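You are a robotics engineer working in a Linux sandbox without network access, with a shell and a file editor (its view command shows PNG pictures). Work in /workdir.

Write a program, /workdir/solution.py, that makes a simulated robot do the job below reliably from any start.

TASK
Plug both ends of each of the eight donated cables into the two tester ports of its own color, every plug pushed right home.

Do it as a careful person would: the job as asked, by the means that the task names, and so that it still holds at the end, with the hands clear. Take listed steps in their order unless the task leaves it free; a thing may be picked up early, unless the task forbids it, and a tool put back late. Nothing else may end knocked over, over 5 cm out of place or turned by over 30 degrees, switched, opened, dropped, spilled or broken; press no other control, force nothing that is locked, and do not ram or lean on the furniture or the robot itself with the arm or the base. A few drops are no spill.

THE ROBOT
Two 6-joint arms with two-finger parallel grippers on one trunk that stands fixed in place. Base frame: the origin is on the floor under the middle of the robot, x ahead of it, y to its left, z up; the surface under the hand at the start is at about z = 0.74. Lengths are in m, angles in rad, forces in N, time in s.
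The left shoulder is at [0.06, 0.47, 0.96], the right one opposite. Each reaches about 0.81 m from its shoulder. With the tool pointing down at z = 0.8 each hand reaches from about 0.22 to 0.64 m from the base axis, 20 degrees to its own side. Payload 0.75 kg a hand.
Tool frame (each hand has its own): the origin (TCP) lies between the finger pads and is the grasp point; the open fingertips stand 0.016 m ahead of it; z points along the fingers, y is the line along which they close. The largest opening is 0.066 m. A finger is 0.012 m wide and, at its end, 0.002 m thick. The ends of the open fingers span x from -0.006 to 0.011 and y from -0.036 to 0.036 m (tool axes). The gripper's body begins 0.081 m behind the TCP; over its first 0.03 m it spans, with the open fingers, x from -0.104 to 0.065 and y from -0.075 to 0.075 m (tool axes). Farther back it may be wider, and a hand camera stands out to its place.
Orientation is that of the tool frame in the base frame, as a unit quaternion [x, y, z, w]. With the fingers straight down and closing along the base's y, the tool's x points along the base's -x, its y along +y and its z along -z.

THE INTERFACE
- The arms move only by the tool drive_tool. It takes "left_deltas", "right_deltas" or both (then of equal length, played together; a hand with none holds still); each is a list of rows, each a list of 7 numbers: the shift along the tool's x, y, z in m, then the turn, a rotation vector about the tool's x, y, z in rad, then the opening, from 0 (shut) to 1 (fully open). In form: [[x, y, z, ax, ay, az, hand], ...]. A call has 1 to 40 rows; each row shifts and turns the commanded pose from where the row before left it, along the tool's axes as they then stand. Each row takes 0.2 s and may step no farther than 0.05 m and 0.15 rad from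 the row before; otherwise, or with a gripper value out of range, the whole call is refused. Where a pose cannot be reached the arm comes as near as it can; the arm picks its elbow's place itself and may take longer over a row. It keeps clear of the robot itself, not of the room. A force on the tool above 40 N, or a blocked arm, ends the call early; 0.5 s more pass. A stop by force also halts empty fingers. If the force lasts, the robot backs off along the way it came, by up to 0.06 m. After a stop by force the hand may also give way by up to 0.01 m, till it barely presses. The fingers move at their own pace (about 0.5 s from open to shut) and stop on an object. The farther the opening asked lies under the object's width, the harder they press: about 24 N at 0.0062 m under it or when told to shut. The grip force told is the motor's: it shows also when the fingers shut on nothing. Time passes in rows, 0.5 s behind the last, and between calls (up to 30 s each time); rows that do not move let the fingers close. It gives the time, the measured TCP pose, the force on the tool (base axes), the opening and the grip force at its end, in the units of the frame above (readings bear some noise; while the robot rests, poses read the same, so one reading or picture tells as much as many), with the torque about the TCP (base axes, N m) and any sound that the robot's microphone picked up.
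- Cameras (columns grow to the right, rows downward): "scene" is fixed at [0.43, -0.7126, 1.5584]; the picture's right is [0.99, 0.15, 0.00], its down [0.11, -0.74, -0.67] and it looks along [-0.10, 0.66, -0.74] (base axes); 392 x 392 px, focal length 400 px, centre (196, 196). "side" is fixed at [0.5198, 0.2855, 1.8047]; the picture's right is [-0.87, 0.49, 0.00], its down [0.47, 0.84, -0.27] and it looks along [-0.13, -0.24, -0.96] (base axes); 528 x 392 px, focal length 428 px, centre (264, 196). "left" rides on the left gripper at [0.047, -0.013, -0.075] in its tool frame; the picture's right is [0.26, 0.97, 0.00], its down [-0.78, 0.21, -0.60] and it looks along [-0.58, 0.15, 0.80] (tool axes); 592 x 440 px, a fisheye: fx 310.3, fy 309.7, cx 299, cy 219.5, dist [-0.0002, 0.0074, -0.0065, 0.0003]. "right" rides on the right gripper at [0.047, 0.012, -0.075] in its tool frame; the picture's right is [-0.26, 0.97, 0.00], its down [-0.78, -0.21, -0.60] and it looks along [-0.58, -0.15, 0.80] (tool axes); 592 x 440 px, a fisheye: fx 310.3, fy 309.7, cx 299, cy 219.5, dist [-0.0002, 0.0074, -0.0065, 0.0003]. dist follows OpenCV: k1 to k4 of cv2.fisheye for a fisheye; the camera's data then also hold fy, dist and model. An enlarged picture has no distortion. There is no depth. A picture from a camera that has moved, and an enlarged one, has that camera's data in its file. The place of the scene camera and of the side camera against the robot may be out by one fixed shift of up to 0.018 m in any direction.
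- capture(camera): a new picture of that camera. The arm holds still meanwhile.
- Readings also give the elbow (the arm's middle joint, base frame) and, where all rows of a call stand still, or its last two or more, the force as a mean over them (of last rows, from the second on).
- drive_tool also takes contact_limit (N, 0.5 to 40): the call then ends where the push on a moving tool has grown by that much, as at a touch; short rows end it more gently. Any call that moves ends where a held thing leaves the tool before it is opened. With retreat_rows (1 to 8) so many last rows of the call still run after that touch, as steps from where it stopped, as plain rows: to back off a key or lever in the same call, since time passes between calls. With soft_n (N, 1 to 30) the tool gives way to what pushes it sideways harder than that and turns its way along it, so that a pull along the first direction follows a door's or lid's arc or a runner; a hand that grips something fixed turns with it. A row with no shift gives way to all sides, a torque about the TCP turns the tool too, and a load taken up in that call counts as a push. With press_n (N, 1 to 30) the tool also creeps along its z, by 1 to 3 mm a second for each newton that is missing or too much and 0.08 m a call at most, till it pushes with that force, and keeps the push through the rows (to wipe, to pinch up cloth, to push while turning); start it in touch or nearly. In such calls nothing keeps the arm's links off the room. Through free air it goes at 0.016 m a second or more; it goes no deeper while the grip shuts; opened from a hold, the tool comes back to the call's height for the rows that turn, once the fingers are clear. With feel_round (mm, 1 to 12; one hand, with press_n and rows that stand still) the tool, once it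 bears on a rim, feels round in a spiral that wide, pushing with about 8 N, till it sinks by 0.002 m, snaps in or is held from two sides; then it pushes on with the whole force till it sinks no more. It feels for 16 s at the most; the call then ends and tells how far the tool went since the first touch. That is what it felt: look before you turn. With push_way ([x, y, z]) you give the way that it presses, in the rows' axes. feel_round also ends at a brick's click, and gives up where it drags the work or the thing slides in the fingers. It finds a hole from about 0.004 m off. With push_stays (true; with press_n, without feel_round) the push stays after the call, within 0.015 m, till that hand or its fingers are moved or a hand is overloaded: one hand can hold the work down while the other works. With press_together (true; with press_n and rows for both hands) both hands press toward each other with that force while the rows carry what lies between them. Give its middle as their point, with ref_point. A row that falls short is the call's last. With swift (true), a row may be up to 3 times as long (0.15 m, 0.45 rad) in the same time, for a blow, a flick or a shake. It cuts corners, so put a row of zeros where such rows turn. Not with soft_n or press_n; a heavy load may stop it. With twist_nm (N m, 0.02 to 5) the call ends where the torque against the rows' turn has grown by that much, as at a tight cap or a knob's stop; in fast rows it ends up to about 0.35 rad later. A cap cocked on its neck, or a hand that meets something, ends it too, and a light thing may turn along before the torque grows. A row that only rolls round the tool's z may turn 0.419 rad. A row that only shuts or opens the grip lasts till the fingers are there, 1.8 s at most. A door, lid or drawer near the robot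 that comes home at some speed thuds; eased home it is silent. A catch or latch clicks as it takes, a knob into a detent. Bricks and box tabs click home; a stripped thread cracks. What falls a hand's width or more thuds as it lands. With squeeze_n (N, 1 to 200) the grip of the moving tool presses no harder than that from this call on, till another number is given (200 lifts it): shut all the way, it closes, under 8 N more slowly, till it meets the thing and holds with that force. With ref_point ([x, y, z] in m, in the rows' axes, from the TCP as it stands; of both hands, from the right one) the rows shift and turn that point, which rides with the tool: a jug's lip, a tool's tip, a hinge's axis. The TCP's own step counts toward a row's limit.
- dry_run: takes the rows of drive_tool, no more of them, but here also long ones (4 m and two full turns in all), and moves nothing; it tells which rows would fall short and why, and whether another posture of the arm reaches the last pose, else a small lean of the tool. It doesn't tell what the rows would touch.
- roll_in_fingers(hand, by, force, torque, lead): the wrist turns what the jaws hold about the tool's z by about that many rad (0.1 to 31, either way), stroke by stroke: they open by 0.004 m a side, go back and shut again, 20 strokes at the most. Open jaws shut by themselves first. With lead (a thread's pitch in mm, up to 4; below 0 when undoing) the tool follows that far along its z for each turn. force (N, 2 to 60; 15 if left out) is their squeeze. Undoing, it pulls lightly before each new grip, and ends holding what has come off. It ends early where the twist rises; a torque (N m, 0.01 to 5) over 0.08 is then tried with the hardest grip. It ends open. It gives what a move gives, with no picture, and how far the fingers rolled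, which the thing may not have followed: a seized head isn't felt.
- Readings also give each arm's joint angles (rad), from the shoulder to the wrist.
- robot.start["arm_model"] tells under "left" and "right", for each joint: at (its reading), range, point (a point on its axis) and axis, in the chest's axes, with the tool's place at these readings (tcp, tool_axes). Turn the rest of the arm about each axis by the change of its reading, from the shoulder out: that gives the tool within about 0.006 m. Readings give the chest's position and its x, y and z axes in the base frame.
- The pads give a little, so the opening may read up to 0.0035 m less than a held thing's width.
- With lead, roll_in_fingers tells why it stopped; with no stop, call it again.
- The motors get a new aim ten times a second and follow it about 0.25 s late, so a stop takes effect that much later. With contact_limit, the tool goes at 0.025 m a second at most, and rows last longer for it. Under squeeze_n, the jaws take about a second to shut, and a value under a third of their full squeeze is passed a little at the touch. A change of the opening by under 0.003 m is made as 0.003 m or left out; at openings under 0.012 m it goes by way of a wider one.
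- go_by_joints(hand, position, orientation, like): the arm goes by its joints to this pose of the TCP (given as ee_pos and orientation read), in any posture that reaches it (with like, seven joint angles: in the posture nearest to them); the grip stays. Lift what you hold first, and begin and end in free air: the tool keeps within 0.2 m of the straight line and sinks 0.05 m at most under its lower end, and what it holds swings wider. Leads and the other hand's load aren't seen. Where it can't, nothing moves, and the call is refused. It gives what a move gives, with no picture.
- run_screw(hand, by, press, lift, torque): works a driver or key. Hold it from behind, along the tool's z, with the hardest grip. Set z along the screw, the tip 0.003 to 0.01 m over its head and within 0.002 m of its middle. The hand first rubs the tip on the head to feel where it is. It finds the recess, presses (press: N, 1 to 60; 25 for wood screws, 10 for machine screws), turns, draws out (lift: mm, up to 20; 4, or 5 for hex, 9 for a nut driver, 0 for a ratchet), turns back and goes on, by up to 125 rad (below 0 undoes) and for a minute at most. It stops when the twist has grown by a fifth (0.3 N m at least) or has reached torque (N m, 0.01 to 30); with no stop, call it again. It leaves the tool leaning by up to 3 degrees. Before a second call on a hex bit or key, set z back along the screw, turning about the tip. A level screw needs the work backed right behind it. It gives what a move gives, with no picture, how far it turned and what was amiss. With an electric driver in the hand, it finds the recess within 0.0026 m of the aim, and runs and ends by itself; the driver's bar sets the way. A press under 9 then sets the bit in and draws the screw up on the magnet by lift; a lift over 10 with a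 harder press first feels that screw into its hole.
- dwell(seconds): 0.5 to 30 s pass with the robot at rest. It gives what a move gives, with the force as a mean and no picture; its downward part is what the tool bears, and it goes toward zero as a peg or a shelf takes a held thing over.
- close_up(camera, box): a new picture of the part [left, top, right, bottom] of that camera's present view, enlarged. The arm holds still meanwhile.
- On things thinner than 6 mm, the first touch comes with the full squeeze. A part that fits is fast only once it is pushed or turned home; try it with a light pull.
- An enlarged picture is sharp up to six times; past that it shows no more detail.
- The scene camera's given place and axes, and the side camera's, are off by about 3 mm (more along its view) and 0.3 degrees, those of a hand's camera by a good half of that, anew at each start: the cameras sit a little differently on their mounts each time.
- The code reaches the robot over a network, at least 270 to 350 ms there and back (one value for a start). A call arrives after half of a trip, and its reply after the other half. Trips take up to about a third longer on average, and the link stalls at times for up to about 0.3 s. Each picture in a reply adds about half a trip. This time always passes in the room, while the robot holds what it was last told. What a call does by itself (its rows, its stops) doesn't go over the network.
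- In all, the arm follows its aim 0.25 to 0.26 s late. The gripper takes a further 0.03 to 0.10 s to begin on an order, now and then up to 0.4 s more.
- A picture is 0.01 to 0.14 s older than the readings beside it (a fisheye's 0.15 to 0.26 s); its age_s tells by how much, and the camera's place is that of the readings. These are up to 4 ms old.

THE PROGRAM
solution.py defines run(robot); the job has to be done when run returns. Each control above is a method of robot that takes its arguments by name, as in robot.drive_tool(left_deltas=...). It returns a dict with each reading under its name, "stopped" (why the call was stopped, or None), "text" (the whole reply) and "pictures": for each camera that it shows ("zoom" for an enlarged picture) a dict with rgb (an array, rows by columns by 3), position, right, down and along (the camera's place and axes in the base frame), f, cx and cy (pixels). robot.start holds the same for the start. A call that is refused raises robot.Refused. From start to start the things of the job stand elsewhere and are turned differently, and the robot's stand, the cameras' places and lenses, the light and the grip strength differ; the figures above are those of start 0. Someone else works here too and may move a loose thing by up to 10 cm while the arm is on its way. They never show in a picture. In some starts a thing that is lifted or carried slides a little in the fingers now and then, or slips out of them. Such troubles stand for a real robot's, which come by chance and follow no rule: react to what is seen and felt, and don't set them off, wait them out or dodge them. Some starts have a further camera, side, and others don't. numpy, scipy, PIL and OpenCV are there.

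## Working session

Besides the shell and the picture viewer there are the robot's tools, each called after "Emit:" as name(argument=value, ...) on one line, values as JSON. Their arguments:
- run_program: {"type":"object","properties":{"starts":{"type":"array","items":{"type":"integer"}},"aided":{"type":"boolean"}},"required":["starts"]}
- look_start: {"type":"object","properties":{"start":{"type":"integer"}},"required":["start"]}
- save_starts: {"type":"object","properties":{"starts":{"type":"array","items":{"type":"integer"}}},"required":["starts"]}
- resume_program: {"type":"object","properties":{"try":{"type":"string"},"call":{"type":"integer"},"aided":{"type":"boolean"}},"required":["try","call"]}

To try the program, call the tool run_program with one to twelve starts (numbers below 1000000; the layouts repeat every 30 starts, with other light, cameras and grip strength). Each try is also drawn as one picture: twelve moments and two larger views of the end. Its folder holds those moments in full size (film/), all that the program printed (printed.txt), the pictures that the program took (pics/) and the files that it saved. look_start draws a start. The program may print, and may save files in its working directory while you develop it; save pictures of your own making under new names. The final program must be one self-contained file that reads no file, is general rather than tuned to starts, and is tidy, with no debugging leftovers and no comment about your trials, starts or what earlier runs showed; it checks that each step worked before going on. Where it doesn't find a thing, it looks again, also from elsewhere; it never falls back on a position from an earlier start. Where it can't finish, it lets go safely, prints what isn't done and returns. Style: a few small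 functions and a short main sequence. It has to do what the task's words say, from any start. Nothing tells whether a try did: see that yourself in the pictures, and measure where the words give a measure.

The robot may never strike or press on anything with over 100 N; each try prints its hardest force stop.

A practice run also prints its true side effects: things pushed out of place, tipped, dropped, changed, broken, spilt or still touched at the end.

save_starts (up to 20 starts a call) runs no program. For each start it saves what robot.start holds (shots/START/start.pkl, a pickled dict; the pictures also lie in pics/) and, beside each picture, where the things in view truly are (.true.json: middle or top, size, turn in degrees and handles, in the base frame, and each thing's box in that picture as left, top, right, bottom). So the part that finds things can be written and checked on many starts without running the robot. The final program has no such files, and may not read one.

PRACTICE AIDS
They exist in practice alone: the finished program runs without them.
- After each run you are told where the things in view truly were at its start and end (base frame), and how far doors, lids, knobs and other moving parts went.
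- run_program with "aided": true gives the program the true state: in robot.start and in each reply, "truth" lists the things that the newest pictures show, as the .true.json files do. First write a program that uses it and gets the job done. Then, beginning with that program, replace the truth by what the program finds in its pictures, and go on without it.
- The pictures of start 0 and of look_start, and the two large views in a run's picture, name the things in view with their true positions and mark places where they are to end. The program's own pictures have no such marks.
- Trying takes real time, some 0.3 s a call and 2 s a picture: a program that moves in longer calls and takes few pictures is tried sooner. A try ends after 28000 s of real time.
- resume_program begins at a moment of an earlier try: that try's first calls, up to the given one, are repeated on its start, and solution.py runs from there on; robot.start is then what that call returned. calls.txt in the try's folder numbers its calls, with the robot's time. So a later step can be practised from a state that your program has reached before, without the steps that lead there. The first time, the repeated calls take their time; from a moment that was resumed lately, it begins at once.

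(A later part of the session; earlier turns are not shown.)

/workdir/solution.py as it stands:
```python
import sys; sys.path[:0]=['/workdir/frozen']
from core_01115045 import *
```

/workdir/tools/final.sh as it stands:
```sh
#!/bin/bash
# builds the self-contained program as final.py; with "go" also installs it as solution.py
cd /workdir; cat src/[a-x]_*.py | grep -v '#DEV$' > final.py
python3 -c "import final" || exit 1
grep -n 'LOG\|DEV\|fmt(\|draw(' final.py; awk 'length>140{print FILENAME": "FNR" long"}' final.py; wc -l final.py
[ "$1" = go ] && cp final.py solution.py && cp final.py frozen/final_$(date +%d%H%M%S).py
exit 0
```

```bash
cd /workdir && bash tools/final.sh && sed -n 1,420p final.py
```

```text
final.py: 921 long
final.py: 1194 long
1620 final.py
"""Plug both ends of eight cables into the tester ports of their own colour.

All work is done in the tester's frame: origin on the table under the middle of the port face,
x into the tester, y to the left, z up. Each hand camera finds its own pose from the printed face,
which corrects the arm's readings.
"""
from collections import Counter, namedtuple
from itertools import chain

import cv2
import numpy as np
from scipy import ndimage
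from scipy.spatial.transform import Rotation

COLOURS = ("red", "blue", "yellow", "green", "orange", "white", "purple", "pink")
HUES = (1, 222, 46, 133, 21, None, 267, 333)
WHITE, PINK, DARK, GREY = 5, 7, 8, 9

TABLE_Z, TABLE_EDGE = 0.74, -0.3
FACE_HALF_LENGTH, FACE_BOTTOM, FACE_TOP = 0.378, 0.0012, 0.1088
PANEL_PITCH, PORT_OFFSET, PORT_Z = 0.09, 0.0225, 0.0515
PANEL_HALF, BEZEL_HALF = (0.0421, 0.01826), (0.0127, 0.0096)


# ---------------------------------------------------------------- geometry

def pose(position=(0, 0, 0), rotation=np.eye(3)):
    out = np.eye(4)
    out[:3, :3], out[:3, 3] = rotation, position
    return out


def turn(axis, angle):
    return Rotation.from_euler(axis, angle).as_matrix()


def twist(six):
    return pose(six[:3], Rotation.from_rotvec(six[3:6]).as_matrix())


def untwist(matrix):
    return np.r_[matrix[:3, 3], Rotation.from_matrix(matrix[:3, :3]).as_rotvec()]


def inverse(matrix):
    return pose(-matrix[:3, 3] @ matrix[:3, :3], matrix[:3, :3].T)


def between(one, other, share):
    """The pose that lies this share of the straight way from one to the other."""
    spin = untwist(inverse(one) @ other)[3:]
    return pose(one[:3, 3] + share * (other - one)[:3, 3], one[:3, :3] @ Rotation.from_rotvec(share * spin).as_matrix())


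def carry(matrix, points):
    return np.asarray(points) @ matrix[:3, :3].T + matrix[:3, 3]


def unit(vectors):
    return vectors / np.maximum(np.linalg.norm(vectors, axis=-1, keepdims=True), 1e-12)


def distance(one, other):
    return np.linalg.norm(one[:3, 3] - other[:3, 3])


def panel_y(colour):
    return (3.5 - colour) * PANEL_PITCH


def slopes(function, x):
    at = function(x)
    return at, np.transpose([(function(x + 1e-6 * e) - at) / 1e-6 for e in np.eye(len(x))])


def robust_fit(residuals, prior, scale, x, rounds=5):
    """Gauss-Newton from x with a Cauchy loss and a prior covariance about zero; gives the result and its covariance."""
    stiffness = np.linalg.inv(prior)
    for _ in range(rounds):
        r, jac = slopes(residuals, x)
        weight = 1 / (scale ** 2 + r ** 2)
        normal = jac.T @ (jac * weight[:, None]) + stiffness
        x = x - np.linalg.solve(normal, jac.T @ (weight * r) + stiffness @ x)
    return x, np.linalg.inv(normal)


def spread(*sigmas):
    return np.diag(np.hstack(sigmas) ** 2)


# ---------------------------------------------------------------- pictures

class View:
    """A colour-balanced picture with its lens and its pose."""

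    def __init__(self, picture, gains=None):
        axes = np.array([picture["right"], picture["down"], picture["along"]], float).T
        self.read = pose(picture["position"], Rotation.from_matrix(axes).as_matrix())
        self.pose = self.read
        self.focal = np.array([picture["f"], picture.get("fy", picture["f"])], float)
        self.centre = np.array([picture["cx"], picture["cy"]]) - 0.5
        self.dist = np.array(picture["dist"]) if picture.get("model") == "fisheye" else None
        raw = np.asarray(picture["rgb"], np.float32) / 255
        self.gains = grey_gains(raw) if gains is None else gains
        self.rgb = np.minimum(raw * self.gains, np.float32(self.gains.min()))
        self.size = np.array(raw.shape[1::-1])

    def bend(self, angle):
        return 1 + sum(k * angle ** (2 * i + 2) for i, k in enumerate(self.dist))

    def project(self, points, at=None):
        at = self.pose if at is None else at
        d = (np.asarray(points) - at[:3, 3]) @ at[:3, :3]
        if self.dist is None:
            return d[..., :2] / np.maximum(d[..., 2:], 1e-4) * self.focal + self.centre
        radius = np.maximum(np.hypot(d[..., 0], d[..., 1]), 1e-9)
        angle = np.minimum(np.arctan2(radius, d[..., 2]), 1.5)
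        return d[..., :2] * (angle * self.bend(angle) / radius)[..., None] * self.focal + self.centre

    def hit(self, pixels, height):
        """Where the rays through these pixels meet the level plane at this height."""
        flat = (np.asarray(pixels, float) - self.centre) / self.focal
        if self.dist is not None:
            radius = np.maximum(np.linalg.norm(flat, axis=-1, keepdims=True), 1e-9)
            flat = flat * np.tan(radius / self.bend(radius)) / radius
        rays = np.concatenate([flat, np.ones_like(flat[..., :1])], -1) @ self.pose[:3, :3].T
        return self.pose[:3, 3] + rays * (height - self.pose[2, 3]) / rays[..., 2:]

    def inside(self, pixels, margin=2):
        return np.all((pixels >= margin) & (pixels <= self.size - 1 - margin), axis=-1)

    def sample(self, pixels, image=None, how=cv2.INTER_LINEAR):
        pixels = np.asarray(pixels, np.float32)
        return cv2.remap(self.rgb if image is None else image, pixels[..., 0], pixels[..., 1], how)


def grey_gains(rgb):
    top, low = rgb.max(2), rgb.min(2)
    grey = rgb[(low > 0.7 * top) & (top > 0.3) & (top < 0.93)]
    if len(grey) < 500:
        return np.ones(3, np.float32)
    tint = np.median(grey / grey.mean(1, keepdims=True), axis=0)
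    return (1 / tint).astype(np.float32)


def classify(rgb):
    """Gives each pixel a cable colour, DARK or GREY. White is left to the caller: it depends on the surroundings."""
    hue, saturation, value = np.moveaxis(cv2.cvtColor(np.ascontiguousarray(rgb), cv2.COLOR_RGB2HSV), -1, 0)
    labels = np.where(value < 0.3, DARK, GREY).astype(np.uint8)
    vivid = saturation * value > 0.09
    for colour, (below, above, least) in {0: (12, 9, 0.45), 1: (20, 17, 0.35), 2: (11, 18, 0.42), 3: (25, 22, 0.3),
                                          4: (10, 12, 0.52), 6: (20, 22, 0.3), 7: (25, 14, 0.17)}.items():
        off = (hue - HUES[colour] + 180) % 360 - 180
        labels[vivid & (off > -below) & (off < above) & (saturation > least)] = colour
    return labels


def find_steps(signal, width):
    """Strength and sub-sample place of each falling step along the rows of signal."""
    kernel = np.r_[np.ones(width), 0, -np.ones(width)] / width
    drop = ndimage.correlate1d(signal, kernel, axis=1, mode="nearest")
    before, after = np.roll(drop, 1, 1), np.roll(drop, -1, 1)
    peak = (drop >= before) & (drop > after)
    peak[:, :width + 1] = peak[:, -width - 1:] = False
    shift = 0.5 * (before - after) / np.minimum(before + after - 2 * drop, -1e-6)
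    return np.where(peak, drop, 0), np.arange(signal.shape[1]) + np.clip(shift, -0.5, 0.5)


# ---------------------------------------------------------------- the tester

def face_edges():
    """Points on the face's printed edges, their bright-to-dark directions and the colour of the bright side."""
    rows = []

    def rectangle(y, half, sign, colour, corner):
        for side in (-1, 1):
            rows.extend((y + t, PORT_Z + side * half[1], 0, side * sign, colour)
                        for t in np.arange(corner - half[0], half[0] - corner + 1e-4, 0.0035))
            rows.extend((y + side * half[0], PORT_Z + t, side * sign, 0, colour)
                        for t in np.arange(corner - half[1], half[1] - corner + 1e-4, 0.0025))

    for colour in range(8):
        rectangle(panel_y(colour), PANEL_HALF, 1, colour, 0.0057)
        for side in (-1, 1):
            rectangle(panel_y(colour) + side * PORT_OFFSET, BEZEL_HALF, -1, colour, 0.0039)
    for y in np.arange(-0.37, 0.371, 0.005):
        rows += [(y, FACE_BOTTOM, 0, 1, GREY), (y, FACE_TOP, 0, -1, GREY)]
    rows = np.array(rows)
    flat = np.zeros((len(rows), 1))
    colours = np.where(rows[:, 4] == WHITE, GREY, rows[:, 4]).astype(int)
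    return np.hstack([flat, rows[:, :2]]), np.hstack([flat, rows[:, 2:4]]), colours


FACE_POINTS, FACE_NORMALS, FACE_COLOURS = face_edges()


def match_face(view, reach):
    """Looks up to reach pixels either side of each model edge for the real one."""
    pixels = view.project(FACE_POINTS)
    along = view.project(FACE_POINTS + 1e-4 * np.cross(FACE_NORMALS, (1, 0, 0))) - pixels
    across = view.project(FACE_POINTS + 1e-4 * FACE_NORMALS) - pixels
    normals = unit(along[:, ::-1] * (1, -1))
    scale = np.sum(normals * across, axis=1) * 10
    normals *= np.sign(scale)[:, None]
    index = np.flatnonzero(view.inside(pixels, 4) & (abs(scale) > 0.3))
    if not len(index):
        return index, np.zeros((0, 2)), np.zeros((0, 2))
    offsets = np.arange(-reach - 4, reach + 4.1, 0.5)
    profile = view.sample(pixels[index, None] + normals[index, None] * offsets[:, None])
    value = profile.max(2)
    strength, place = find_steps(value, 3)
    bright, dark = np.roll(value, 5, 1), np.roll(value, -5, 1)
    labels = np.roll(classify(profile), 5, 1)
    strength *= (labels == FACE_COLOURS[index, None]) & (bright > 1.4 * dark) & (dark > 0.02)
    strength *= abs(offsets) <= reach
    best = np.argmax(np.minimum(strength, 0.1) * (1 - 0.3 * abs(offsets) / reach) + 0.02 * strength, axis=1)
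    rows = np.arange(len(index))
    found = strength[rows, best] > 0.03
    index, shift = index[found], offsets[0] + 0.5 * place[rows, best][found]
    return index, pixels[index] + normals[index] * shift[:, None], normals[index]


def snap_face(view, reach):
    """Turns the view by up to reach pixels so that the panels' colours lie inside their model edges."""
    panel = abs(FACE_POINTS[:, 2] - PORT_Z) < 0.03
    bright = view.project((FACE_POINTS - 0.0025 * FACE_NORMALS)[panel])
    dark = view.project((FACE_POINTS + 0.0025 * FACE_NORMALS)[panel])
    seen = view.inside(bright, -reach) & (np.linalg.norm(bright - dark, axis=1) > 1.5)
    labels = np.pad(classify(view.rgb), 3 * reach + 200, constant_values=DARK)
    shifts = np.stack(np.meshgrid(*[np.arange(-reach, reach + 1, 2)] * 2), -1).reshape(-1, 2)

    def shows(pixels):
        at = np.clip(np.rint(pixels[seen]), -2 * reach - 190, view.size + 2 * reach + 190).astype(int)
        at = at[None] + shifts[:, None] + 3 * reach + 200
        return labels[at[..., 1], at[..., 0]] == FACE_COLOURS[panel][seen]

    score = (shows(bright) & ~shows(dark)) @ np.where(FACE_COLOURS[panel][seen] == GREY, 0.4, 1)
    du, dv = shifts[np.argmax(score * (1 - 0.2 * np.linalg.norm(shifts, axis=1) / reach))] / view.focal
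    view.pose = view.pose @ twist([0, 0, 0, dv, -du, 0])


def track_face(view, expected, prior, reaches):
    """Fits the view's pose to the face, as a step from the expected pose.

    Gives the step, its covariance, and how many coloured edge points agree with it.
    """
    step, doubt, agree = untwist(inverse(expected) @ view.pose), prior, 0
    for reach in reaches:
        index, pixels, normals = match_face(view, reach)
        if len(index) < 12:
            return step, prior, 0

        def residuals(x):
            return np.sum((view.project(FACE_POINTS[index], expected @ twist(x)) - pixels) * normals, axis=1)

        step, doubt = robust_fit(residuals, prior, max(0.25 * reach, 0.7), step)
        view.pose = expected @ twist(step)
        agree = np.sum((abs(residuals(step)) < 0.8) & (FACE_COLOURS[index] != GREY))
    return step, doubt, agree


def search_tester(view):
    """Candidate poses of the tester in the base frame, best first, from the colours of its panels and top strips."""
    points, colours = [], []
    for colour in (c for c in range(8) if c != WHITE):
        y = panel_y(colour)
        points += [(0, y + dy, PORT_Z + dz) for dy, dz in ((0, 0), (-0.03, 0.014), (0.03, -0.014))]
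        points += [(0.016, y + dy, FACE_TOP) for dy in (-0.03, 0, 0.03)]
        colours += [colour] * 6
    labels = classify(view.rgb)
    maps = np.array([cv2.GaussianBlur((labels == c).astype(np.float32), (0, 0), 2.5) for c in range(8)])
    maps = np.minimum(maps, 0.5)
    shifts = np.stack(np.meshgrid(np.arange(0.36, 0.76, 0.007), np.arange(-0.3, 0.3, 0.01),
                                  TABLE_Z + np.array([-0.02, 0, 0.02])), -1).reshape(-1, 3)
    found = []
    for yaw in np.radians(np.arange(-24, 25, 3)):
        pixels = view.project((np.array(points) @ turn("z", yaw).T)[None] + shifts[:, None])
        column, row = np.moveaxis(np.clip(np.rint(pixels), 0, view.size - 1).astype(int), -1, 0)
        score = (maps[colours, row, column] * view.inside(pixels)).sum(1)
        found.append((score.max(), pose(shifts[score.argmax()], turn("z", yaw))))
    return [where for _, where in sorted(found, key=lambda item: -item[0])[:4]]


def locate_tester(view):
    """Sets the view's pose with no prior knowledge; gives the number of edge points that agree."""
    results = []
    for where in search_tester(view):
        view.pose = inverse(where) @ view.read
        agree = track_face(view, view.pose, spread([0.02] * 3, [0.05] * 3), (8, 6, 4, 3, 2, 2))[2]
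        results.append((agree, view.pose))
    agree, view.pose = max(results, key=lambda item: item[0])
    return agree


# ---------------------------------------------------------------- kinematics

class Chain:
    """The six moving joints of an arm, in the base frame."""

    def __init__(self, start, side):
        model = start["arm_model"][side]
        self.used = [i for i, axis in enumerate(model["axis"]) if np.any(axis)]
        chest = pose(start["chest position"], np.array(start["chest axes"]).T)
        self.home, self.limits = np.array(model["at"])[self.used], np.array(model["range"])[self.used]
        self.axes = unit(np.array(model["axis"])[self.used] @ chest[:3, :3].T)
        self.points = carry(chest, np.array(model["point"])[self.used])
        self.tool = chest @ pose(model["tcp"], Rotation.from_matrix(np.array(model["tool_axes"]).T).as_matrix())

    def forward(self, angles):
        """The tool's pose and its Jacobian (shift, then turn, in base axes)."""
        moved, axes, points = np.eye(4), [], []
        turns = Rotation.from_rotvec(self.axes * (angles - self.home)[:, None]).as_matrix()
        for axis, point, rotation in zip(self.axes, self.points, turns):
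            axes.append(moved[:3, :3] @ axis)
            points.append(carry(moved, point))
            moved = moved @ pose(point - rotation @ point, rotation)
        tool = moved @ self.tool
        return tool, np.vstack([np.cross(axes, tool[:3, 3] - points).T, np.transpose(axes)])

    def solve(self, target, angles):
        """Joint angles near the given ones for a tool pose, and how far they miss it."""
        for _ in range(25):
            tool, jac = self.forward(angles)
            error = np.r_[target[:3, 3] - tool[:3, 3], Rotation.from_matrix(target[:3, :3] @ tool[:3, :3].T).as_rotvec()]
            miss = np.linalg.norm(error * (1, 1, 1, 0.2, 0.2, 0.2))
            if miss < 2e-6:
                break
            step = np.linalg.solve(jac.T @ jac + 1e-5 * np.eye(6), jac.T @ error)
            angles = np.clip(angles + step * min(1, 0.4 / max(abs(step).max(), 1e-9)), *self.limits.T)
        return angles, miss


class Calibration:
    """Learns, from every picture of the tester, how an arm's readings are off.

    The errors are the base's place in the tester's frame, an offset of each joint and the camera's seat.
    """

    def __init__(self, chain, view):
        self.chain, self.base = chain, view.pose @ inverse(view.read)
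        self.errors = np.zeros(18)
        self.doubt = spread([0.04] * 3, [0.1] * 3, [0.015, 0.015, 0.015, 0.06, 0.04, 0.04], [0.0017] * 3, [0.003] * 3)

    def origin(self):
        return self.base @ twist(self.errors[:6])

    def tool(self, angles, errors=None):
        """Where the tool truly stands, in the tester's frame, at these joint readings."""
        errors = self.errors if errors is None else errors
        return self.base @ twist(errors[:6]) @ self.chain.forward(angles + errors[6:12])[0]

    def angles(self, tool, near):
        """The joint readings that put the tool there, and how far they miss it."""
        angles, miss = self.chain.solve(inverse(self.origin()) @ tool, near + self.errors[6:12])
        return angles - self.errors[6:12], miss

    def camera(self, view, angles, errors=None):
        errors = self.errors if errors is None else errors
        return self.tool(angles, errors) @ twist(errors[12:]) @ inverse(self.chain.forward(angles)[0]) @ view.read

    def learn(self, view, angles):
        """Sets the view's pose, from the tester's face if that shows and else from the readings."""
        self.doubt[6:12, 6:12] += spread([0.0002] * 6)
        view.pose = expected = self.camera(view, angles)
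        _, jac = slopes(lambda x: untwist(inverse(expected) @ self.camera(view, angles, x)), self.errors)
        prior = jac @ self.doubt @ jac.T + spread([0.0004] * 3, [0.0015] * 3)
        for search in (np.trace(prior[:3, :3]) > 0.003 ** 2, True):
            view.pose = expected
            if search:
                snap_face(view, 50)
            step, doubt, agree = track_face(view, expected, prior, (10, 6, 4, 3, 2, 2) if search else (5, 3, 2))
            if agree >= 25 and step @ np.linalg.solve(prior, step) < 60:
                gain = self.doubt @ jac.T @ np.linalg.inv(prior)
                self.errors = self.errors + gain @ step
                self.doubt = self.doubt - gain @ (prior - doubt) @ gain.T
                return
        view.pose = expected


# ---------------------------------------------------------------- plugs

Kind = namedtuple("Kind", "name round width height tip")
USB_A = Kind("USB-A", False, 0.017, 0.0109, 0.009)
USB_C = Kind("USB-C", False, 0.014, 0.0102, 0.006)
NETWORK = Kind("network", False, 0.015, 0.0138, 0.013)
VIDEO = Kind("video", False, 0.021, 0.0118, 0.009)
SMALL_JACK = Kind("small jack", True, 0.0122, 0.0122, 0.014)
LARGE_JACK = Kind("large jack", True, 0.0147, 0.0147, 0.030)
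BARREL = Kind("barrel", True, 0.0128, 0.0128, 0.010)
PORT_KINDS = ((USB_A, USB_C), (NETWORK,) * 2, (SMALL_JACK,) * 2, (VIDEO,) * 2,
              (LARGE_JACK,) * 2, (USB_C,) * 2, (BARREL,) * 2, (USB_A, BARREL))
HALF_BODY, SLEEVE_LENGTH, CORNER = 0.014, 0.012, 0.0019


def ring(x, radius, count=32):
    angles = np.arange(count) * 2 * np.pi / count
    return np.c_[np.full(count, x), radius * np.cos(angles), radius * np.sin(angles)]


def body_points(kind):
    """Points whose hull is the plug's body; the origin is its middle, x points to the tip."""
    core = np.array([HALF_BODY, kind.width / 2, kind.height / 2]) - CORNER
    if kind.round:
        front = [ring(core[0] + CORNER * np.sin(a), core[1] + CORNER * np.cos(a)) for a in np.linspace(0, np.pi / 2, 4)]
        return np.vstack(front + [ring(-0.0123, kind.width / 2), ring(-HALF_BODY, core[1])])
    eighth = unit(np.array([(i, j, 4 - i - j) for i in range(5) for j in range(5 - i)], float))
    signs = np.array([(i, j, k) for i in (-1, 1) for j in (-1, 1) for k in (-1, 1)])
    return ((core + CORNER * eighth)[None] * signs[:, None]).reshape(-1, 3)


SLEEVE = np.vstack([ring(-HALF_BODY, 0.0044, 12), ring(-HALF_BODY - SLEEVE_LENGTH, 0.0028, 12)])


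def outline(view, kind, where, count=120):
    """Evenly spaced points of the body's silhouette: in the plug's frame, in the picture, and their outward normals."""
    points = body_points(kind)
    pixels = view.project(carry(where, points))
    hull = cv2.convexHull(pixels.astype(np.float32), returnPoints=False)[:, 0]
    hull = np.r_[hull, hull[0]]
    sides = np.diff(pixels[hull], axis=0)
```

```bash
cd /workdir && sed -n 420,900p final.py
```

```text
    sides = np.diff(pixels[hull], axis=0)
    run = np.r_[0, np.cumsum(np.linalg.norm(sides, axis=1))]
    at = (np.arange(count) + 0.5) * run[-1] / count
    points = np.transpose([np.interp(at, run, axis) for axis in points[hull].T])
    normals = unit(sides[np.searchsorted(run, at) - 1][:, ::-1] * (1, -1))
    pixels = view.project(carry(where, points))
    normals *= np.sign(np.sum(normals * (pixels - pixels.mean(0)), axis=1))[:, None]
    sleeve = cv2.convexHull(view.project(carry(where, SLEEVE)).astype(np.float32))
    free = np.array([cv2.pointPolygonTest(sleeve, (float(u), float(v)), True) < -0.008 * run[-1] for u, v in pixels])
    keep = free & view.inside(pixels, 3)
    return points[keep], pixels[keep], normals[keep]


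def colour_signal(rgb, colour):
    """How strongly each pixel shows the given cable colour."""
    if colour == WHITE:
        return 2 * rgb.min(-1) - rgb.max(-1)
    pure = cv2.cvtColor(np.float32([[[HUES[colour], 1, 1]]]), cv2.COLOR_HSV2RGB)[0, 0]
    axis = unit(pure - pure.mean())
    chroma = rgb - rgb.mean(-1, keepdims=True)
    along = chroma @ axis
    return along - 2 * np.maximum(abs(chroma @ np.cross(axis, unit(np.ones(3)))) - 0.15 * along, 0)


def match_outline(view, colour, kind, where, reach, part):
    """Finds the body's real edge within reach (m) of each silhouette point of that part: all, ends or rear."""
    points, pixels, normals = outline(view, kind, where)
    if part != "all":
        across = unit(view.project(carry(where, points + (0, 1e-4, 0))) - pixels)
        clear = (points[:, 0] < -0.009) | (abs(np.sum(across * normals, axis=1)) < 0.5 if part == "ends" else points[:, 0] < -0.004)
        points, pixels, normals = points[clear], pixels[clear], normals[clear]
    if not len(points):
        return points, pixels, normals
    per_metre = view.focal[0] / np.linalg.norm(where[:3, 3] - view.pose[:3, 3])
    pace = max(0.5, per_metre * reach / 25)
    reach, width = max(reach * per_metre, 2), int(np.clip(2.5 / pace, 2, 4))
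    offsets = np.arange(-reach - (width + 2) * pace, reach + (width + 2.5) * pace, pace)
    signal = colour_signal(view.sample(pixels[:, None] + normals[:, None] * offsets[:, None]), colour)
    strength, place = find_steps(ndimage.gaussian_filter1d(signal, 0.7 / pace, axis=1), width)
    level = np.percentile(signal[:, 0], 70)
    if colour != WHITE:
        strength *= np.roll(signal, -2 * width, 1) < 0.6 * np.roll(signal, 2 * width, 1)
    best, rows = np.argmax(strength * (1 - 0.4 * abs(offsets) / reach), axis=1), np.arange(len(points))
    found = strength[rows, best] > max(0.025, (0.05 if colour == WHITE else 0.15) * level)
    shift = offsets[0] + pace * place[rows, best]
    return points[found], (pixels + normals * shift[:, None])[found], normals[found]


def fit_plug(views, colour, kind, where, slack, reaches, part="all", pivot=0.0):
    """Moves a plug's pose, within slack (its own axes), onto its silhouettes; gives the pose and the share that agrees.

    It turns about the point at pivot on its axis. A seventh unknown lets the silhouette swell or shrink a little,
    as it does with light and blur.
    """
    step, share, hinge = np.zeros(7), 0.0, pose(pivot * np.eye(3)[0])
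    scales = [view.focal[0] / distance(where, view.pose) for view in views]

    def moved(x):
        return where @ hinge @ twist(x) @ inverse(hinge)

    def residuals(x):
        return np.hstack([np.sum((view.project(carry(moved(x), points)) - pixels) * normals, axis=1) / scale + x[6]
                          for view, scale, (points, pixels, normals) in zip(views, scales, edges)])

    for reach in reaches:
        edges = [match_outline(view, colour, kind, moved(step), reach, part) for view in views]
        if sum(len(points) for points, _, _ in edges) < 12:
            return where, 0.0
        step, _ = robust_fit(residuals, spread(slack, 5e-5), max(0.2 * reach, 0.7 / min(scales)), step)
        share = np.sum(abs(residuals(step)) < max(0.0003, 0.8 / min(scales))) / 120 / len(views)
    return moved(step), share


# ---------------------------------------------------------------- the table from above

class TableMap:
    """What a view shows on the table, as colour labels on a millimetre grid; rows run along x, columns along y."""

    ORIGIN, SHAPE = np.array([-0.42, -0.56]), (460, 1120)

    def __init__(self, view):
        x, y = np.indices(self.SHAPE) * 0.001 + self.ORIGIN[:, None, None]
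        pixels = view.project(np.dstack([x, y, np.full(self.SHAPE, 0.006)]))
        rgb = view.sample(pixels)
        self.labels = classify(rgb)
        self.seen = view.inside(pixels) & ((x < -0.006) | (abs(y) > FACE_HALF_LENGTH + 0.01))
        light = cv2.GaussianBlur(rgb.min(2), (0, 0), 0.7)
        plain = ndimage.binary_erosion((self.labels == GREY) & self.seen, iterations=2)
        unshaded = cv2.morphologyEx(np.where(plain, light, 1), cv2.MORPH_CLOSE, np.ones((9, 9)))
        table = cv2.morphologyEx(unshaded, cv2.MORPH_OPEN, np.ones((41, 41)))
        self.labels[(self.labels == GREY) & (light > 1.13 * table + 0.01)] = WHITE
        chroma = np.ptp(rgb, axis=2)
        self.labels[(self.labels == PINK) & (chroma < 0.5 * cv2.dilate(chroma, np.ones((5, 5))))] = GREY
        self.labels[~self.seen] = DARK
        self.things = self.labels < DARK

    def cells(self, points):
        return np.clip(np.rint((points[..., :2] - self.ORIGIN) * 1000), 0, np.array(self.SHAPE) - 1).astype(int)

    def erase(self, view, points):
        """Takes the hull of these points, as the view shows it, out of things."""
        corners = self.cells(view.hit(view.project(points), 0.006))[:, ::-1].astype(np.int32)
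        mask = cv2.fillConvexPoly(np.zeros(self.SHAPE, np.uint8), cv2.convexHull(corners), 1)
        self.things &= ~ndimage.binary_dilation(mask, iterations=2)

    def read(self, grid, points):
        return grid[tuple(np.moveaxis(self.cells(points), -1, 0))]


def patch(x_range, y_range, mirror=False):
    points = np.mgrid[x_range[0]:x_range[1] + 0.1:2, y_range[0]:y_range[1] + 0.1:2].reshape(2, -1).T / 1000
    return np.vstack([points, points * (1, -1)]) if mirror else points


def spot_plugs(table, colour):
    """Rough poses of this colour's plugs, each with its score, best first."""
    gaps = ndimage.label(table.labels != colour)[0]
    mine = ((gaps == 0) | (np.bincount(gaps.ravel()) < 400)[gaps]).astype(np.float32)
    bulk = cv2.GaussianBlur(mine, (0, 0), 4)
    evidence = cv2.GaussianBlur(np.maximum(mine, 0.3 * (table.labels < DARK), dtype=np.float32), (0, 0), 0.8)
    half = 500 * max(kind.width for kind in PORT_KINDS[colour])
    core = 500 * min(kind.width for kind in PORT_KINDS[colour]) // 1 - 1
    parts = ((patch((-11, 11), (-core, core)), 1), (patch((-11, 11), (half + 2, half + 4), True), -0.5),
             (patch((-24, -16), (-1, 1)), 0.3), (patch((-26, -19), (6, 8), True), -0.3),
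             (patch((16, 20), (-4, 4)), -0.4))
    points = np.vstack([part for part, _ in parts])
    weights = np.hstack([np.full(len(part), weight / len(part)) for part, weight in parts])
    yaws, shifts = np.radians(np.arange(-180, 180, 7.5)), np.mgrid[-9:10:1.5, -9:10:1.5].reshape(2, -1).T / 1000
    turned = np.array([points @ turn("z", yaw)[:2, :2].T for yaw in yaws])
    peaks = np.argwhere((bulk > 0.5) & (bulk == cv2.dilate(bulk, np.ones((11, 11)))))
    lumpy = bulk - cv2.GaussianBlur(mine, (0, 0), 14)
    found = []
    for peak in peaks[np.argsort(-lumpy[tuple(peaks.T)])][:10] * 0.001 + table.ORIGIN:
        score = table.read(evidence, peak + shifts[:, None, None] + turned) @ weights - 0.15 * np.maximum(abs(yaws) - 1.9, 0)
        shift, yaw = np.unravel_index(score.argmax(), score.shape)
        found.append((score.max(), pose([*(peak + shifts[shift]), 0.006], turn("z", yaws[yaw]))))
    kept = []
    for score, where in sorted(found, key=lambda item: -item[0]):
        if score > 0.7 and where[0, 3] > TABLE_EDGE and all(distance(where, other) > 0.012 for _, other in kept):
            kept.append((score, where))
    return kept


# ---------------------------------------------------------------- the arms

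FULL_OPENING, TRAVEL_Z = 0.066, 0.1
FINGERS_DOWN = np.diag([-1.0, 1.0, -1.0])
FORWARD, UP = np.array([1.0, 0, 0]), np.array([0, 0, 1.0])
READY = np.array([0.3, 0.2, 1.4, 0, 1.2, 0.3])
STIFFNESS = np.array([80, 230, 220, 60, 60, 20.0])
FRICTION = np.array([0.005, 0.013, 0.009, 0.004, 0.004, 0.004])
SAG = np.array([0, -0.006, 0, 0, 0, 0])
MOST_LAG = 0.125
RUN_UP = np.array([0.016, 0.044, 0.028, 0.016, 0.016, 0.016])
PAD, PAD_GIVE = np.array([0.003, 0, 0.0135]), 0.0011
FINGER_TIPS = np.array([(x, y, 0.0175) for x in (0.001, 0.008) for y in (-0.012, 0.012)])
FINGER_POINTS = np.array([(0.001 - 0.027 * t, y * (0.016 + 0.019 * t), 0.0175 - 0.072 * t)
                          for t in np.linspace(0.15, 1, 9) for y in (-1, 1)])
BODY_POINTS = np.array([(x, y, z) for x in np.linspace(-0.104, 0.065, 18) for y in (-0.075, 0, 0.075) for z in (-0.081, -0.11, -0.14)])
GUARD_POINTS = np.array([(0.068 * t * k, y * (0.047 + 0.033 * min(1, 1.3 * t)) * (1 - 0.75 * k * t), 0.015 - 0.096 * t - back)
                         for t in np.linspace(0, 1, 7) for y in (-1, 1) for k in (0, 1) for back in (0, 0.02)]
                        + [(0.04, 0, -0.14), (0.068, -0.02, -0.109), (0.068, 0.02, -0.109)])
STAND_AS_READ, STAND_AS_SEEN = (0.181, 0.843), (0.187, 0.835)


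class Setback(Exception):
    """A step didn't work out; the hand lets go and the job goes on from a fresh look."""


class Mirage(Setback):
    """What was taken for a plug from afar isn't there."""


class Jam(Setback):
    """The fingers didn't get hold of a plug."""


def tool_pose(position, yaw=0.0, tilt=0.0):
    """The fingers point down, leaning forward by tilt, with the camera behind them."""
    return pose(position, turn("z", yaw) @ turn("y", -tilt) @ FINGERS_DOWN)


def shifted(where, shift):
    return pose(shift) @ where


def at_height(where, height):
    return shifted(where, UP * (height - where[2, 3]))


def is_clear(tool):
    """Whether the hand keeps off the tester and the table, and its body off the plugs that are in."""
    x, y, z = carry(tool, np.vstack([FINGER_POINTS, BODY_POINTS])).T
    blocked = (x > -0.003) & (z < FACE_TOP + 0.003)
    blocked[len(FINGER_POINTS):] |= ((x > -0.045) & (z < PORT_Z + 0.014))[len(FINGER_POINTS):]
    return z.min() > 0.004 and not np.any(blocked & (abs(y) < FACE_HALF_LENGTH + 0.01))


def is_off_stand(tool, front, top):
    """Whether the hand at this pose (base frame) keeps off the robot's own stand."""
    x, _, z = carry(tool, GUARD_POINTS).T
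    return not np.any((x < front) & (z < top))


def is_upright(angles):
    """Whether the wrist is bent its usual way."""
    return angles[4] > 0.18 and abs(angles[3]) < (1.1 if angles[2] > 2.2 else 1.7)


class Hand:
    """One arm, its camera and the plug that it holds.

    Poses are in the tester's frame, but for read and aim, which are the robot's own, and held, which is in the tool's.
    """

    def __init__(self, robot, side, filled):
        self.robot, self.side, self.filled, self.chain = robot, side, filled, Chain(robot.start, side)
        self.sign = 1 if side == "left" else -1
        self.snapped = self.parked = False
        self.plug = self.held = None
        self.bias, self.tipping, self.efforts = 0.0003, -0.85, {}
        self.take(robot.start)
        self.aim, self.opening = self.read, FULL_OPENING
        self.view, self.seen_from = self.find_tester(), self.angles
        self.calibration = Calibration(self.chain, self.view)
        self.calibration.learn(self.view, self.angles)
        self.base = self.calibration.origin()

    def find_tester(self):
        """A view of the tester with its pose set; the camera is swung about till the tester shows."""
        reply = self.robot.start
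        for lean, spin in ((-0.3, 0), (0, 0.4), (0, -0.8), (0.5, 0), (0, 0.8), (-0.2, -0.4)):
            view = View(reply["pictures"][self.side])
            if locate_tester(view) > 60:
                return view
            self.drive([np.array([0, 0, 0, 0, lean, spin]) / 8] * 8)
            reply = self.robot.capture(camera=self.side)
        raise Setback("the tester can't be found")

    def take(self, reply):
        self.reply = reply
        self.read = pose(reply[self.side + "_ee_pos"], Rotation.from_quat(reply[self.side + "_orientation"]).as_matrix())
        self.angles = self.chain.solve(self.read, np.array(reply[self.side + "_joint angles"])[self.chain.used])[0]
        self.width, self.wrench = reply[self.side + "_width"], np.r_[reply[self.side + "_force"], reply[self.side + "_torque"]]
        self.snapped |= any(line.startswith("heard") and "snap" in line for line in reply["text"].splitlines())

    @property
    def pose(self):
        return self.calibration.tool(self.angles)

    def angles_for(self, target, near=None):
        return self.calibration.angles(target, self.angles if near is None else near)[0]

    def effort(self, tool):
        """How hard a pose is to work in: chiefly the joints' friction as a force at the tool."""
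        if not is_clear(tool) or not is_off_stand(inverse(self.base) @ tool, *STAND_AS_SEEN):
            return np.inf
        angles, miss = self.calibration.angles(tool, READY)
        read, jac = self.chain.forward(angles)
        if miss > 1e-4 or not is_upright(angles) or angles[2] > 2.8 or abs(angles[5]) > 2.9 or not is_off_stand(read, *STAND_AS_READ):
            return np.inf
        levers = np.linalg.norm(np.linalg.pinv(jac)[:, :3], axis=1)
        return levers @ (STIFFNESS * FRICTION) + 30 * max(0, 0.45 - angles[4])

    def first_easy(self, tools):
        return min(tools, key=lambda tool: min(self.effort(tool), 1000) // 35)

    def drive(self, steps, **options):
        """Gives the reason if the move was stopped."""
        self.parked = False
        for first in range(0, len(steps), 40):
            rows = [[float(v) for v in (*step, self.opening / FULL_OPENING)] for step in steps[first:first + 40]]
            self.take(self.robot.drive_tool(**{self.side + "_deltas": rows}, **options))
            for row in rows:
                self.aim = self.aim @ twist(row)
            if self.reply["stopped"] or any(words in self.reply["text"] for words in ("out of reach", "now the measured one")):
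                self.aim = self.read
                break
        return self.reply["stopped"]

    def command(self, *postures, stride=0.025, rest=1, **options):
        """Sends the tool along straight lines through the poses of these joint angles."""
        now, steps = self.aim, []
        for angles in postures:
            target = self.chain.forward(angles)[0]
            count = int(max(distance(now, target) / stride, np.linalg.norm(untwist(inverse(now) @ target)[3:]) / 0.1)) + 1
            line = [between(now, target, share) for share in np.linspace(0, 1, count + 1)]
            steps += [untwist(inverse(one) @ other) for one, other in zip(line, line[1:])]
            now = target
        return self.drive(steps + [np.zeros(6)] * rest, **options)

    def bear(self, goal, **options):
        """Commands a posture beyond what the tool touches, but no farther than the joints take without a stop."""
        before, force = self.read, np.linalg.norm(self.wrench[:3])
        stopped = self.command(self.angles + np.clip(goal - self.angles, -MOST_LAG, MOST_LAG), **options)
        if not stopped and force > 24 and np.linalg.norm(self.wrench[:3]) < 6 and distance(before, self.read) < 0.003:
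            self.aim, stopped = self.read, "the robot has eased off by itself"
        return stopped

    def follow(self, *postures, **options):
        if self.command(*postures, **options):
            raise Setback(self.reply["stopped"])

    def path(self, start, target):
        """Postures that lead straight to target. Where the wrist would flip over on the way, it turns evenly instead."""
        goal = self.angles_for(target, start)
        if abs(goal - start).max() > 0.5:
            goal = min((self.calibration.angles(target, near) for near in (READY, start)),
                       key=lambda solved: (solved[1] > 1e-4, not is_upright(solved[0])))[0]
        shares = np.linspace(0, 1, int(abs(goal - start)[3:].max() / 0.25) + 2)[1:-1]
        line = [(between(self.calibration.tool(start), target, share), start + share * (goal - start)) for share in shares]
        straight = [(self.angles_for(tool, even), even) for tool, even in line]
        if all(is_upright(angles) and abs(angles - even).max() < 0.5 for angles, even in straight):
            return [goal]
        return [self.angles_for(pose(tool[:3, 3], self.calibration.tool(even)[:3, :3]), even) for tool, even in line] + [goal]

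    def move(self, *targets, **options):
        """Goes through these poses to within some millimetres, leading each joint by its usual friction."""
        postures = [self.angles]
        for target in targets:
            postures += self.path(postures[-1], target)
        self.follow(*(angles + SAG + FRICTION * np.clip((angles - last) / 0.004, -1, 1)
                      for last, angles in zip(postures, postures[1:])), **options)
        if self.misses(targets[-1]) > 0.025:
            raise Setback("the arm fell short")

    def bring(self, *places, stride=0.015):
        """Takes the held plug through these poses."""
        self.move(*(place @ inverse(self.held) for place in places), stride=stride)

    def straighten(self, target):
        """Goes to target by the joints, into the usual posture."""
        angles = self.angles_for(target, READY)
        tool, like = self.chain.forward(angles)[0], np.zeros(7)
        like[self.chain.used] = angles
        self.take(self.robot.go_by_joints(hand=self.side, position=tool[:3, 3].tolist(), like=like.tolist(),
                                          orientation=Rotation.from_matrix(tool[:3, :3]).as_quat().tolist()))
        self.aim = tool
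        self.travel(target)

    def travel(self, target):
        """Goes to target over everything that lies or hangs in front of the tester.

        What it misses by in free air shows how the robot's commanded pose has drifted from aim.
        """
        self.move(*(at_height(end, TRAVEL_Z) for end in (self.pose, target) if end[2, 3] < TRAVEL_Z - 0.02), target)
        drift = self.angles - self.angles_for(target)
        self.aim = self.chain.forward(self.chain.solve(self.aim, self.angles)[0] + 0.4 * drift)[0]

    def misses(self, target):
        return np.linalg.norm(untwist(inverse(target) @ self.pose) * (1, 1, 1, 0.04, 0.04, 0.04))

    def arrive(self, target, way, tolerance, tries=4):
        """Comes to target along way, again and again, till the joints' friction is made up for.

        Gives the joint lead that does so.
        """
        goal = self.angles_for(target)
        signs = np.sign(self.angles_for(shifted(target, 0.003 * way), goal) - goal)
        lead, run_up = SAG + FRICTION * signs, RUN_UP * signs
        for _ in range(tries):
            self.follow(goal + lead - run_up, goal + lead, stride=0.01, soft_n=30)
            lead = lead + goal - self.angles
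            if self.misses(target) < tolerance:
                break
        return lead

    def grip(self, opening):
        self.opening = opening
        self.drive([np.zeros(6)] * 3)

    def look(self):
        self.view, self.seen_from = View(self.robot.capture(camera=self.side)["pictures"][self.side]), self.angles
        self.calibration.learn(self.view, self.angles)
        return self.view

    def look_at(self, point, half):
        """An enlarged picture of what lies within half (m) of the point."""
        view = self.view
        camera = self.pose @ inverse(self.calibration.tool(self.seen_from)) @ view.pose
        size = min(half * view.focal[0] / np.linalg.norm(point - camera[:3, 3]), 200)
        centre = np.clip(view.project(point, camera), size, view.size - size)
        box = [int(v) for v in np.r_[centre - size, centre + size]]
        zoom = View(self.robot.close_up(camera=self.side, box=box)["pictures"]["zoom"], view.gains)
        zoom.pose = self.calibration.camera(zoom, self.angles)
        return zoom


# ---------------------------------------------------------------- planning

Plug = namedtuple("Plug", "colour kind where")
Port = namedtuple("Port", "colour side")
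TILTS = np.radians(np.arange(10, 46, 5))
ALL_TILTS = np.radians([-30, -20, -10, 0, 7, 15, 22, 30, 40])
ON_BODY, ON_SLEEVE = -0.002, -HALF_BODY - 0.007
LANE_HALF, LOOP_X, BACK_X = 0.05, -0.19, -0.215
HARDEST = 90


def ports_of(colour):
    return [Port(colour, 1), Port(colour, -1)]


def port_pose(port):
    return pose([0, panel_y(port.colour) + port.side * PORT_OFFSET, PORT_Z])


def port_kind(port):
    return PORT_KINDS[port.colour][port.side < 0]


def seated(port, depth=None, roll=0.0, yaw=0.0, droop=0.0):
    """The pose of a port's plug with its tip this deep in; right home if no depth is given."""
    tip = port_kind(port).tip
    return (port_pose(port) @ twist([0, 0, 0, 0, -droop, yaw])
            @ pose([(tip if depth is None else depth) - tip - HALF_BODY, 0, 0], turn("x", roll)))


def tip_of(where, port):
    """Where the tip of a plug is, from the mouth of its port."""
    return carry(inverse(port_pose(port)) @ where, [HALF_BODY + port_kind(port).tip, 0, 0])


def heading(where):
    return np.arctan2(where[1, 0], where[0, 0])


def roll_of(where):
    return np.arctan2(where[2, 1], where[2, 2])


def top_up(where, kind):
    """The pose, rolled about the plug's axis so that its z leaves the side that is most nearly on top."""
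    roll = roll_of(where)
    return where @ pose(rotation=turn("x", -roll if kind.round else -np.pi / 2 * round(roll / (np.pi / 2))))


def hold(tilt, along=ON_BODY):
    """The tool's pose in the frame of a plug that lies between the pads."""
    return tool_pose([along, 0, 0], 0, tilt) @ pose(-PAD)


def grip_pose(where, tilt, along=ON_BODY):
    tool = where @ hold(tilt, along)
    return shifted(tool, where[:3, 2] / where[2, 2] * max(0, 0.0015 - carry(tool, FINGER_TIPS)[:, 2].min()))


def in_lane(points, colour):
    """Whether a plug there would lie under this colour's cable once that is plugged in."""
    return (abs(points[..., 1] - panel_y(colour)) < LANE_HALF) & (points[..., 0] > LOOP_X)


def sweeps(plug, other):
    """Whether this plug's cable would drag the other plug along on its way to its lane."""
    way = panel_y(plug.colour) - plug.where[1, 3]
    ahead, aside, _ = carry(inverse(plug.where), other.where[:3, 3])
    return (abs(way) > 0.06 and other.where[0, 3] > LOOP_X and ahead < 0.03 and np.sign(way) * aside > -0.008
            and way * (panel_y(plug.colour) - other.where[1, 3]) > 0 and abs(heading(plug.where)) < 1.2)


def port_efforts(hand, port, holding=hold):
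    """For each tilt of the fingers, the least effort of pushing the plug in and the roll that gives it."""
    rolls = np.radians([0, -12, 12, -24, 24] if port_kind(port).round or holding is not hold else [0])
    return [min((hand.effort(seated(port, None, roll) @ holding(tilt)) + 6 * abs(roll) + 3 * abs(tilt - 0.4), roll)
                for roll in rolls) for tilt in TILTS]


def grip_effort(hand, where, tilt, along=ON_BODY):
    """The effort of holding a plug on the table; more, the deeper the fingers' flanks reach into the plugs that are in."""
    tool = grip_pose(where, tilt, along)
    points = [port_pose(port)[:3, 3] - x * FORWARD for port in hand.filled for x in np.linspace(0.005, 0.07, 8)]
    x, y, z = carry(inverse(tool), np.reshape(points, (-1, 3))).T
    return hand.effort(tool) + 3000 * np.minimum(0.031 - 0.42 * z - abs(y), 0.02 - 0.35 * z - abs(x - 0.002)).max(initial=0)


def can_carry(hand, where, place, tilt, along=ON_BODY):
    """Whether the arm keeps a good posture while it turns a plug from one pose to the other."""
    shares = np.linspace(0, 1, int(abs(heading(inverse(where) @ place)) / 0.35) + 2)[1:-1]
    return all(hand.effort(at_height(between(where, place, share), 0.02) @ hold(tilt, along)) < np.inf for share in shares)
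```

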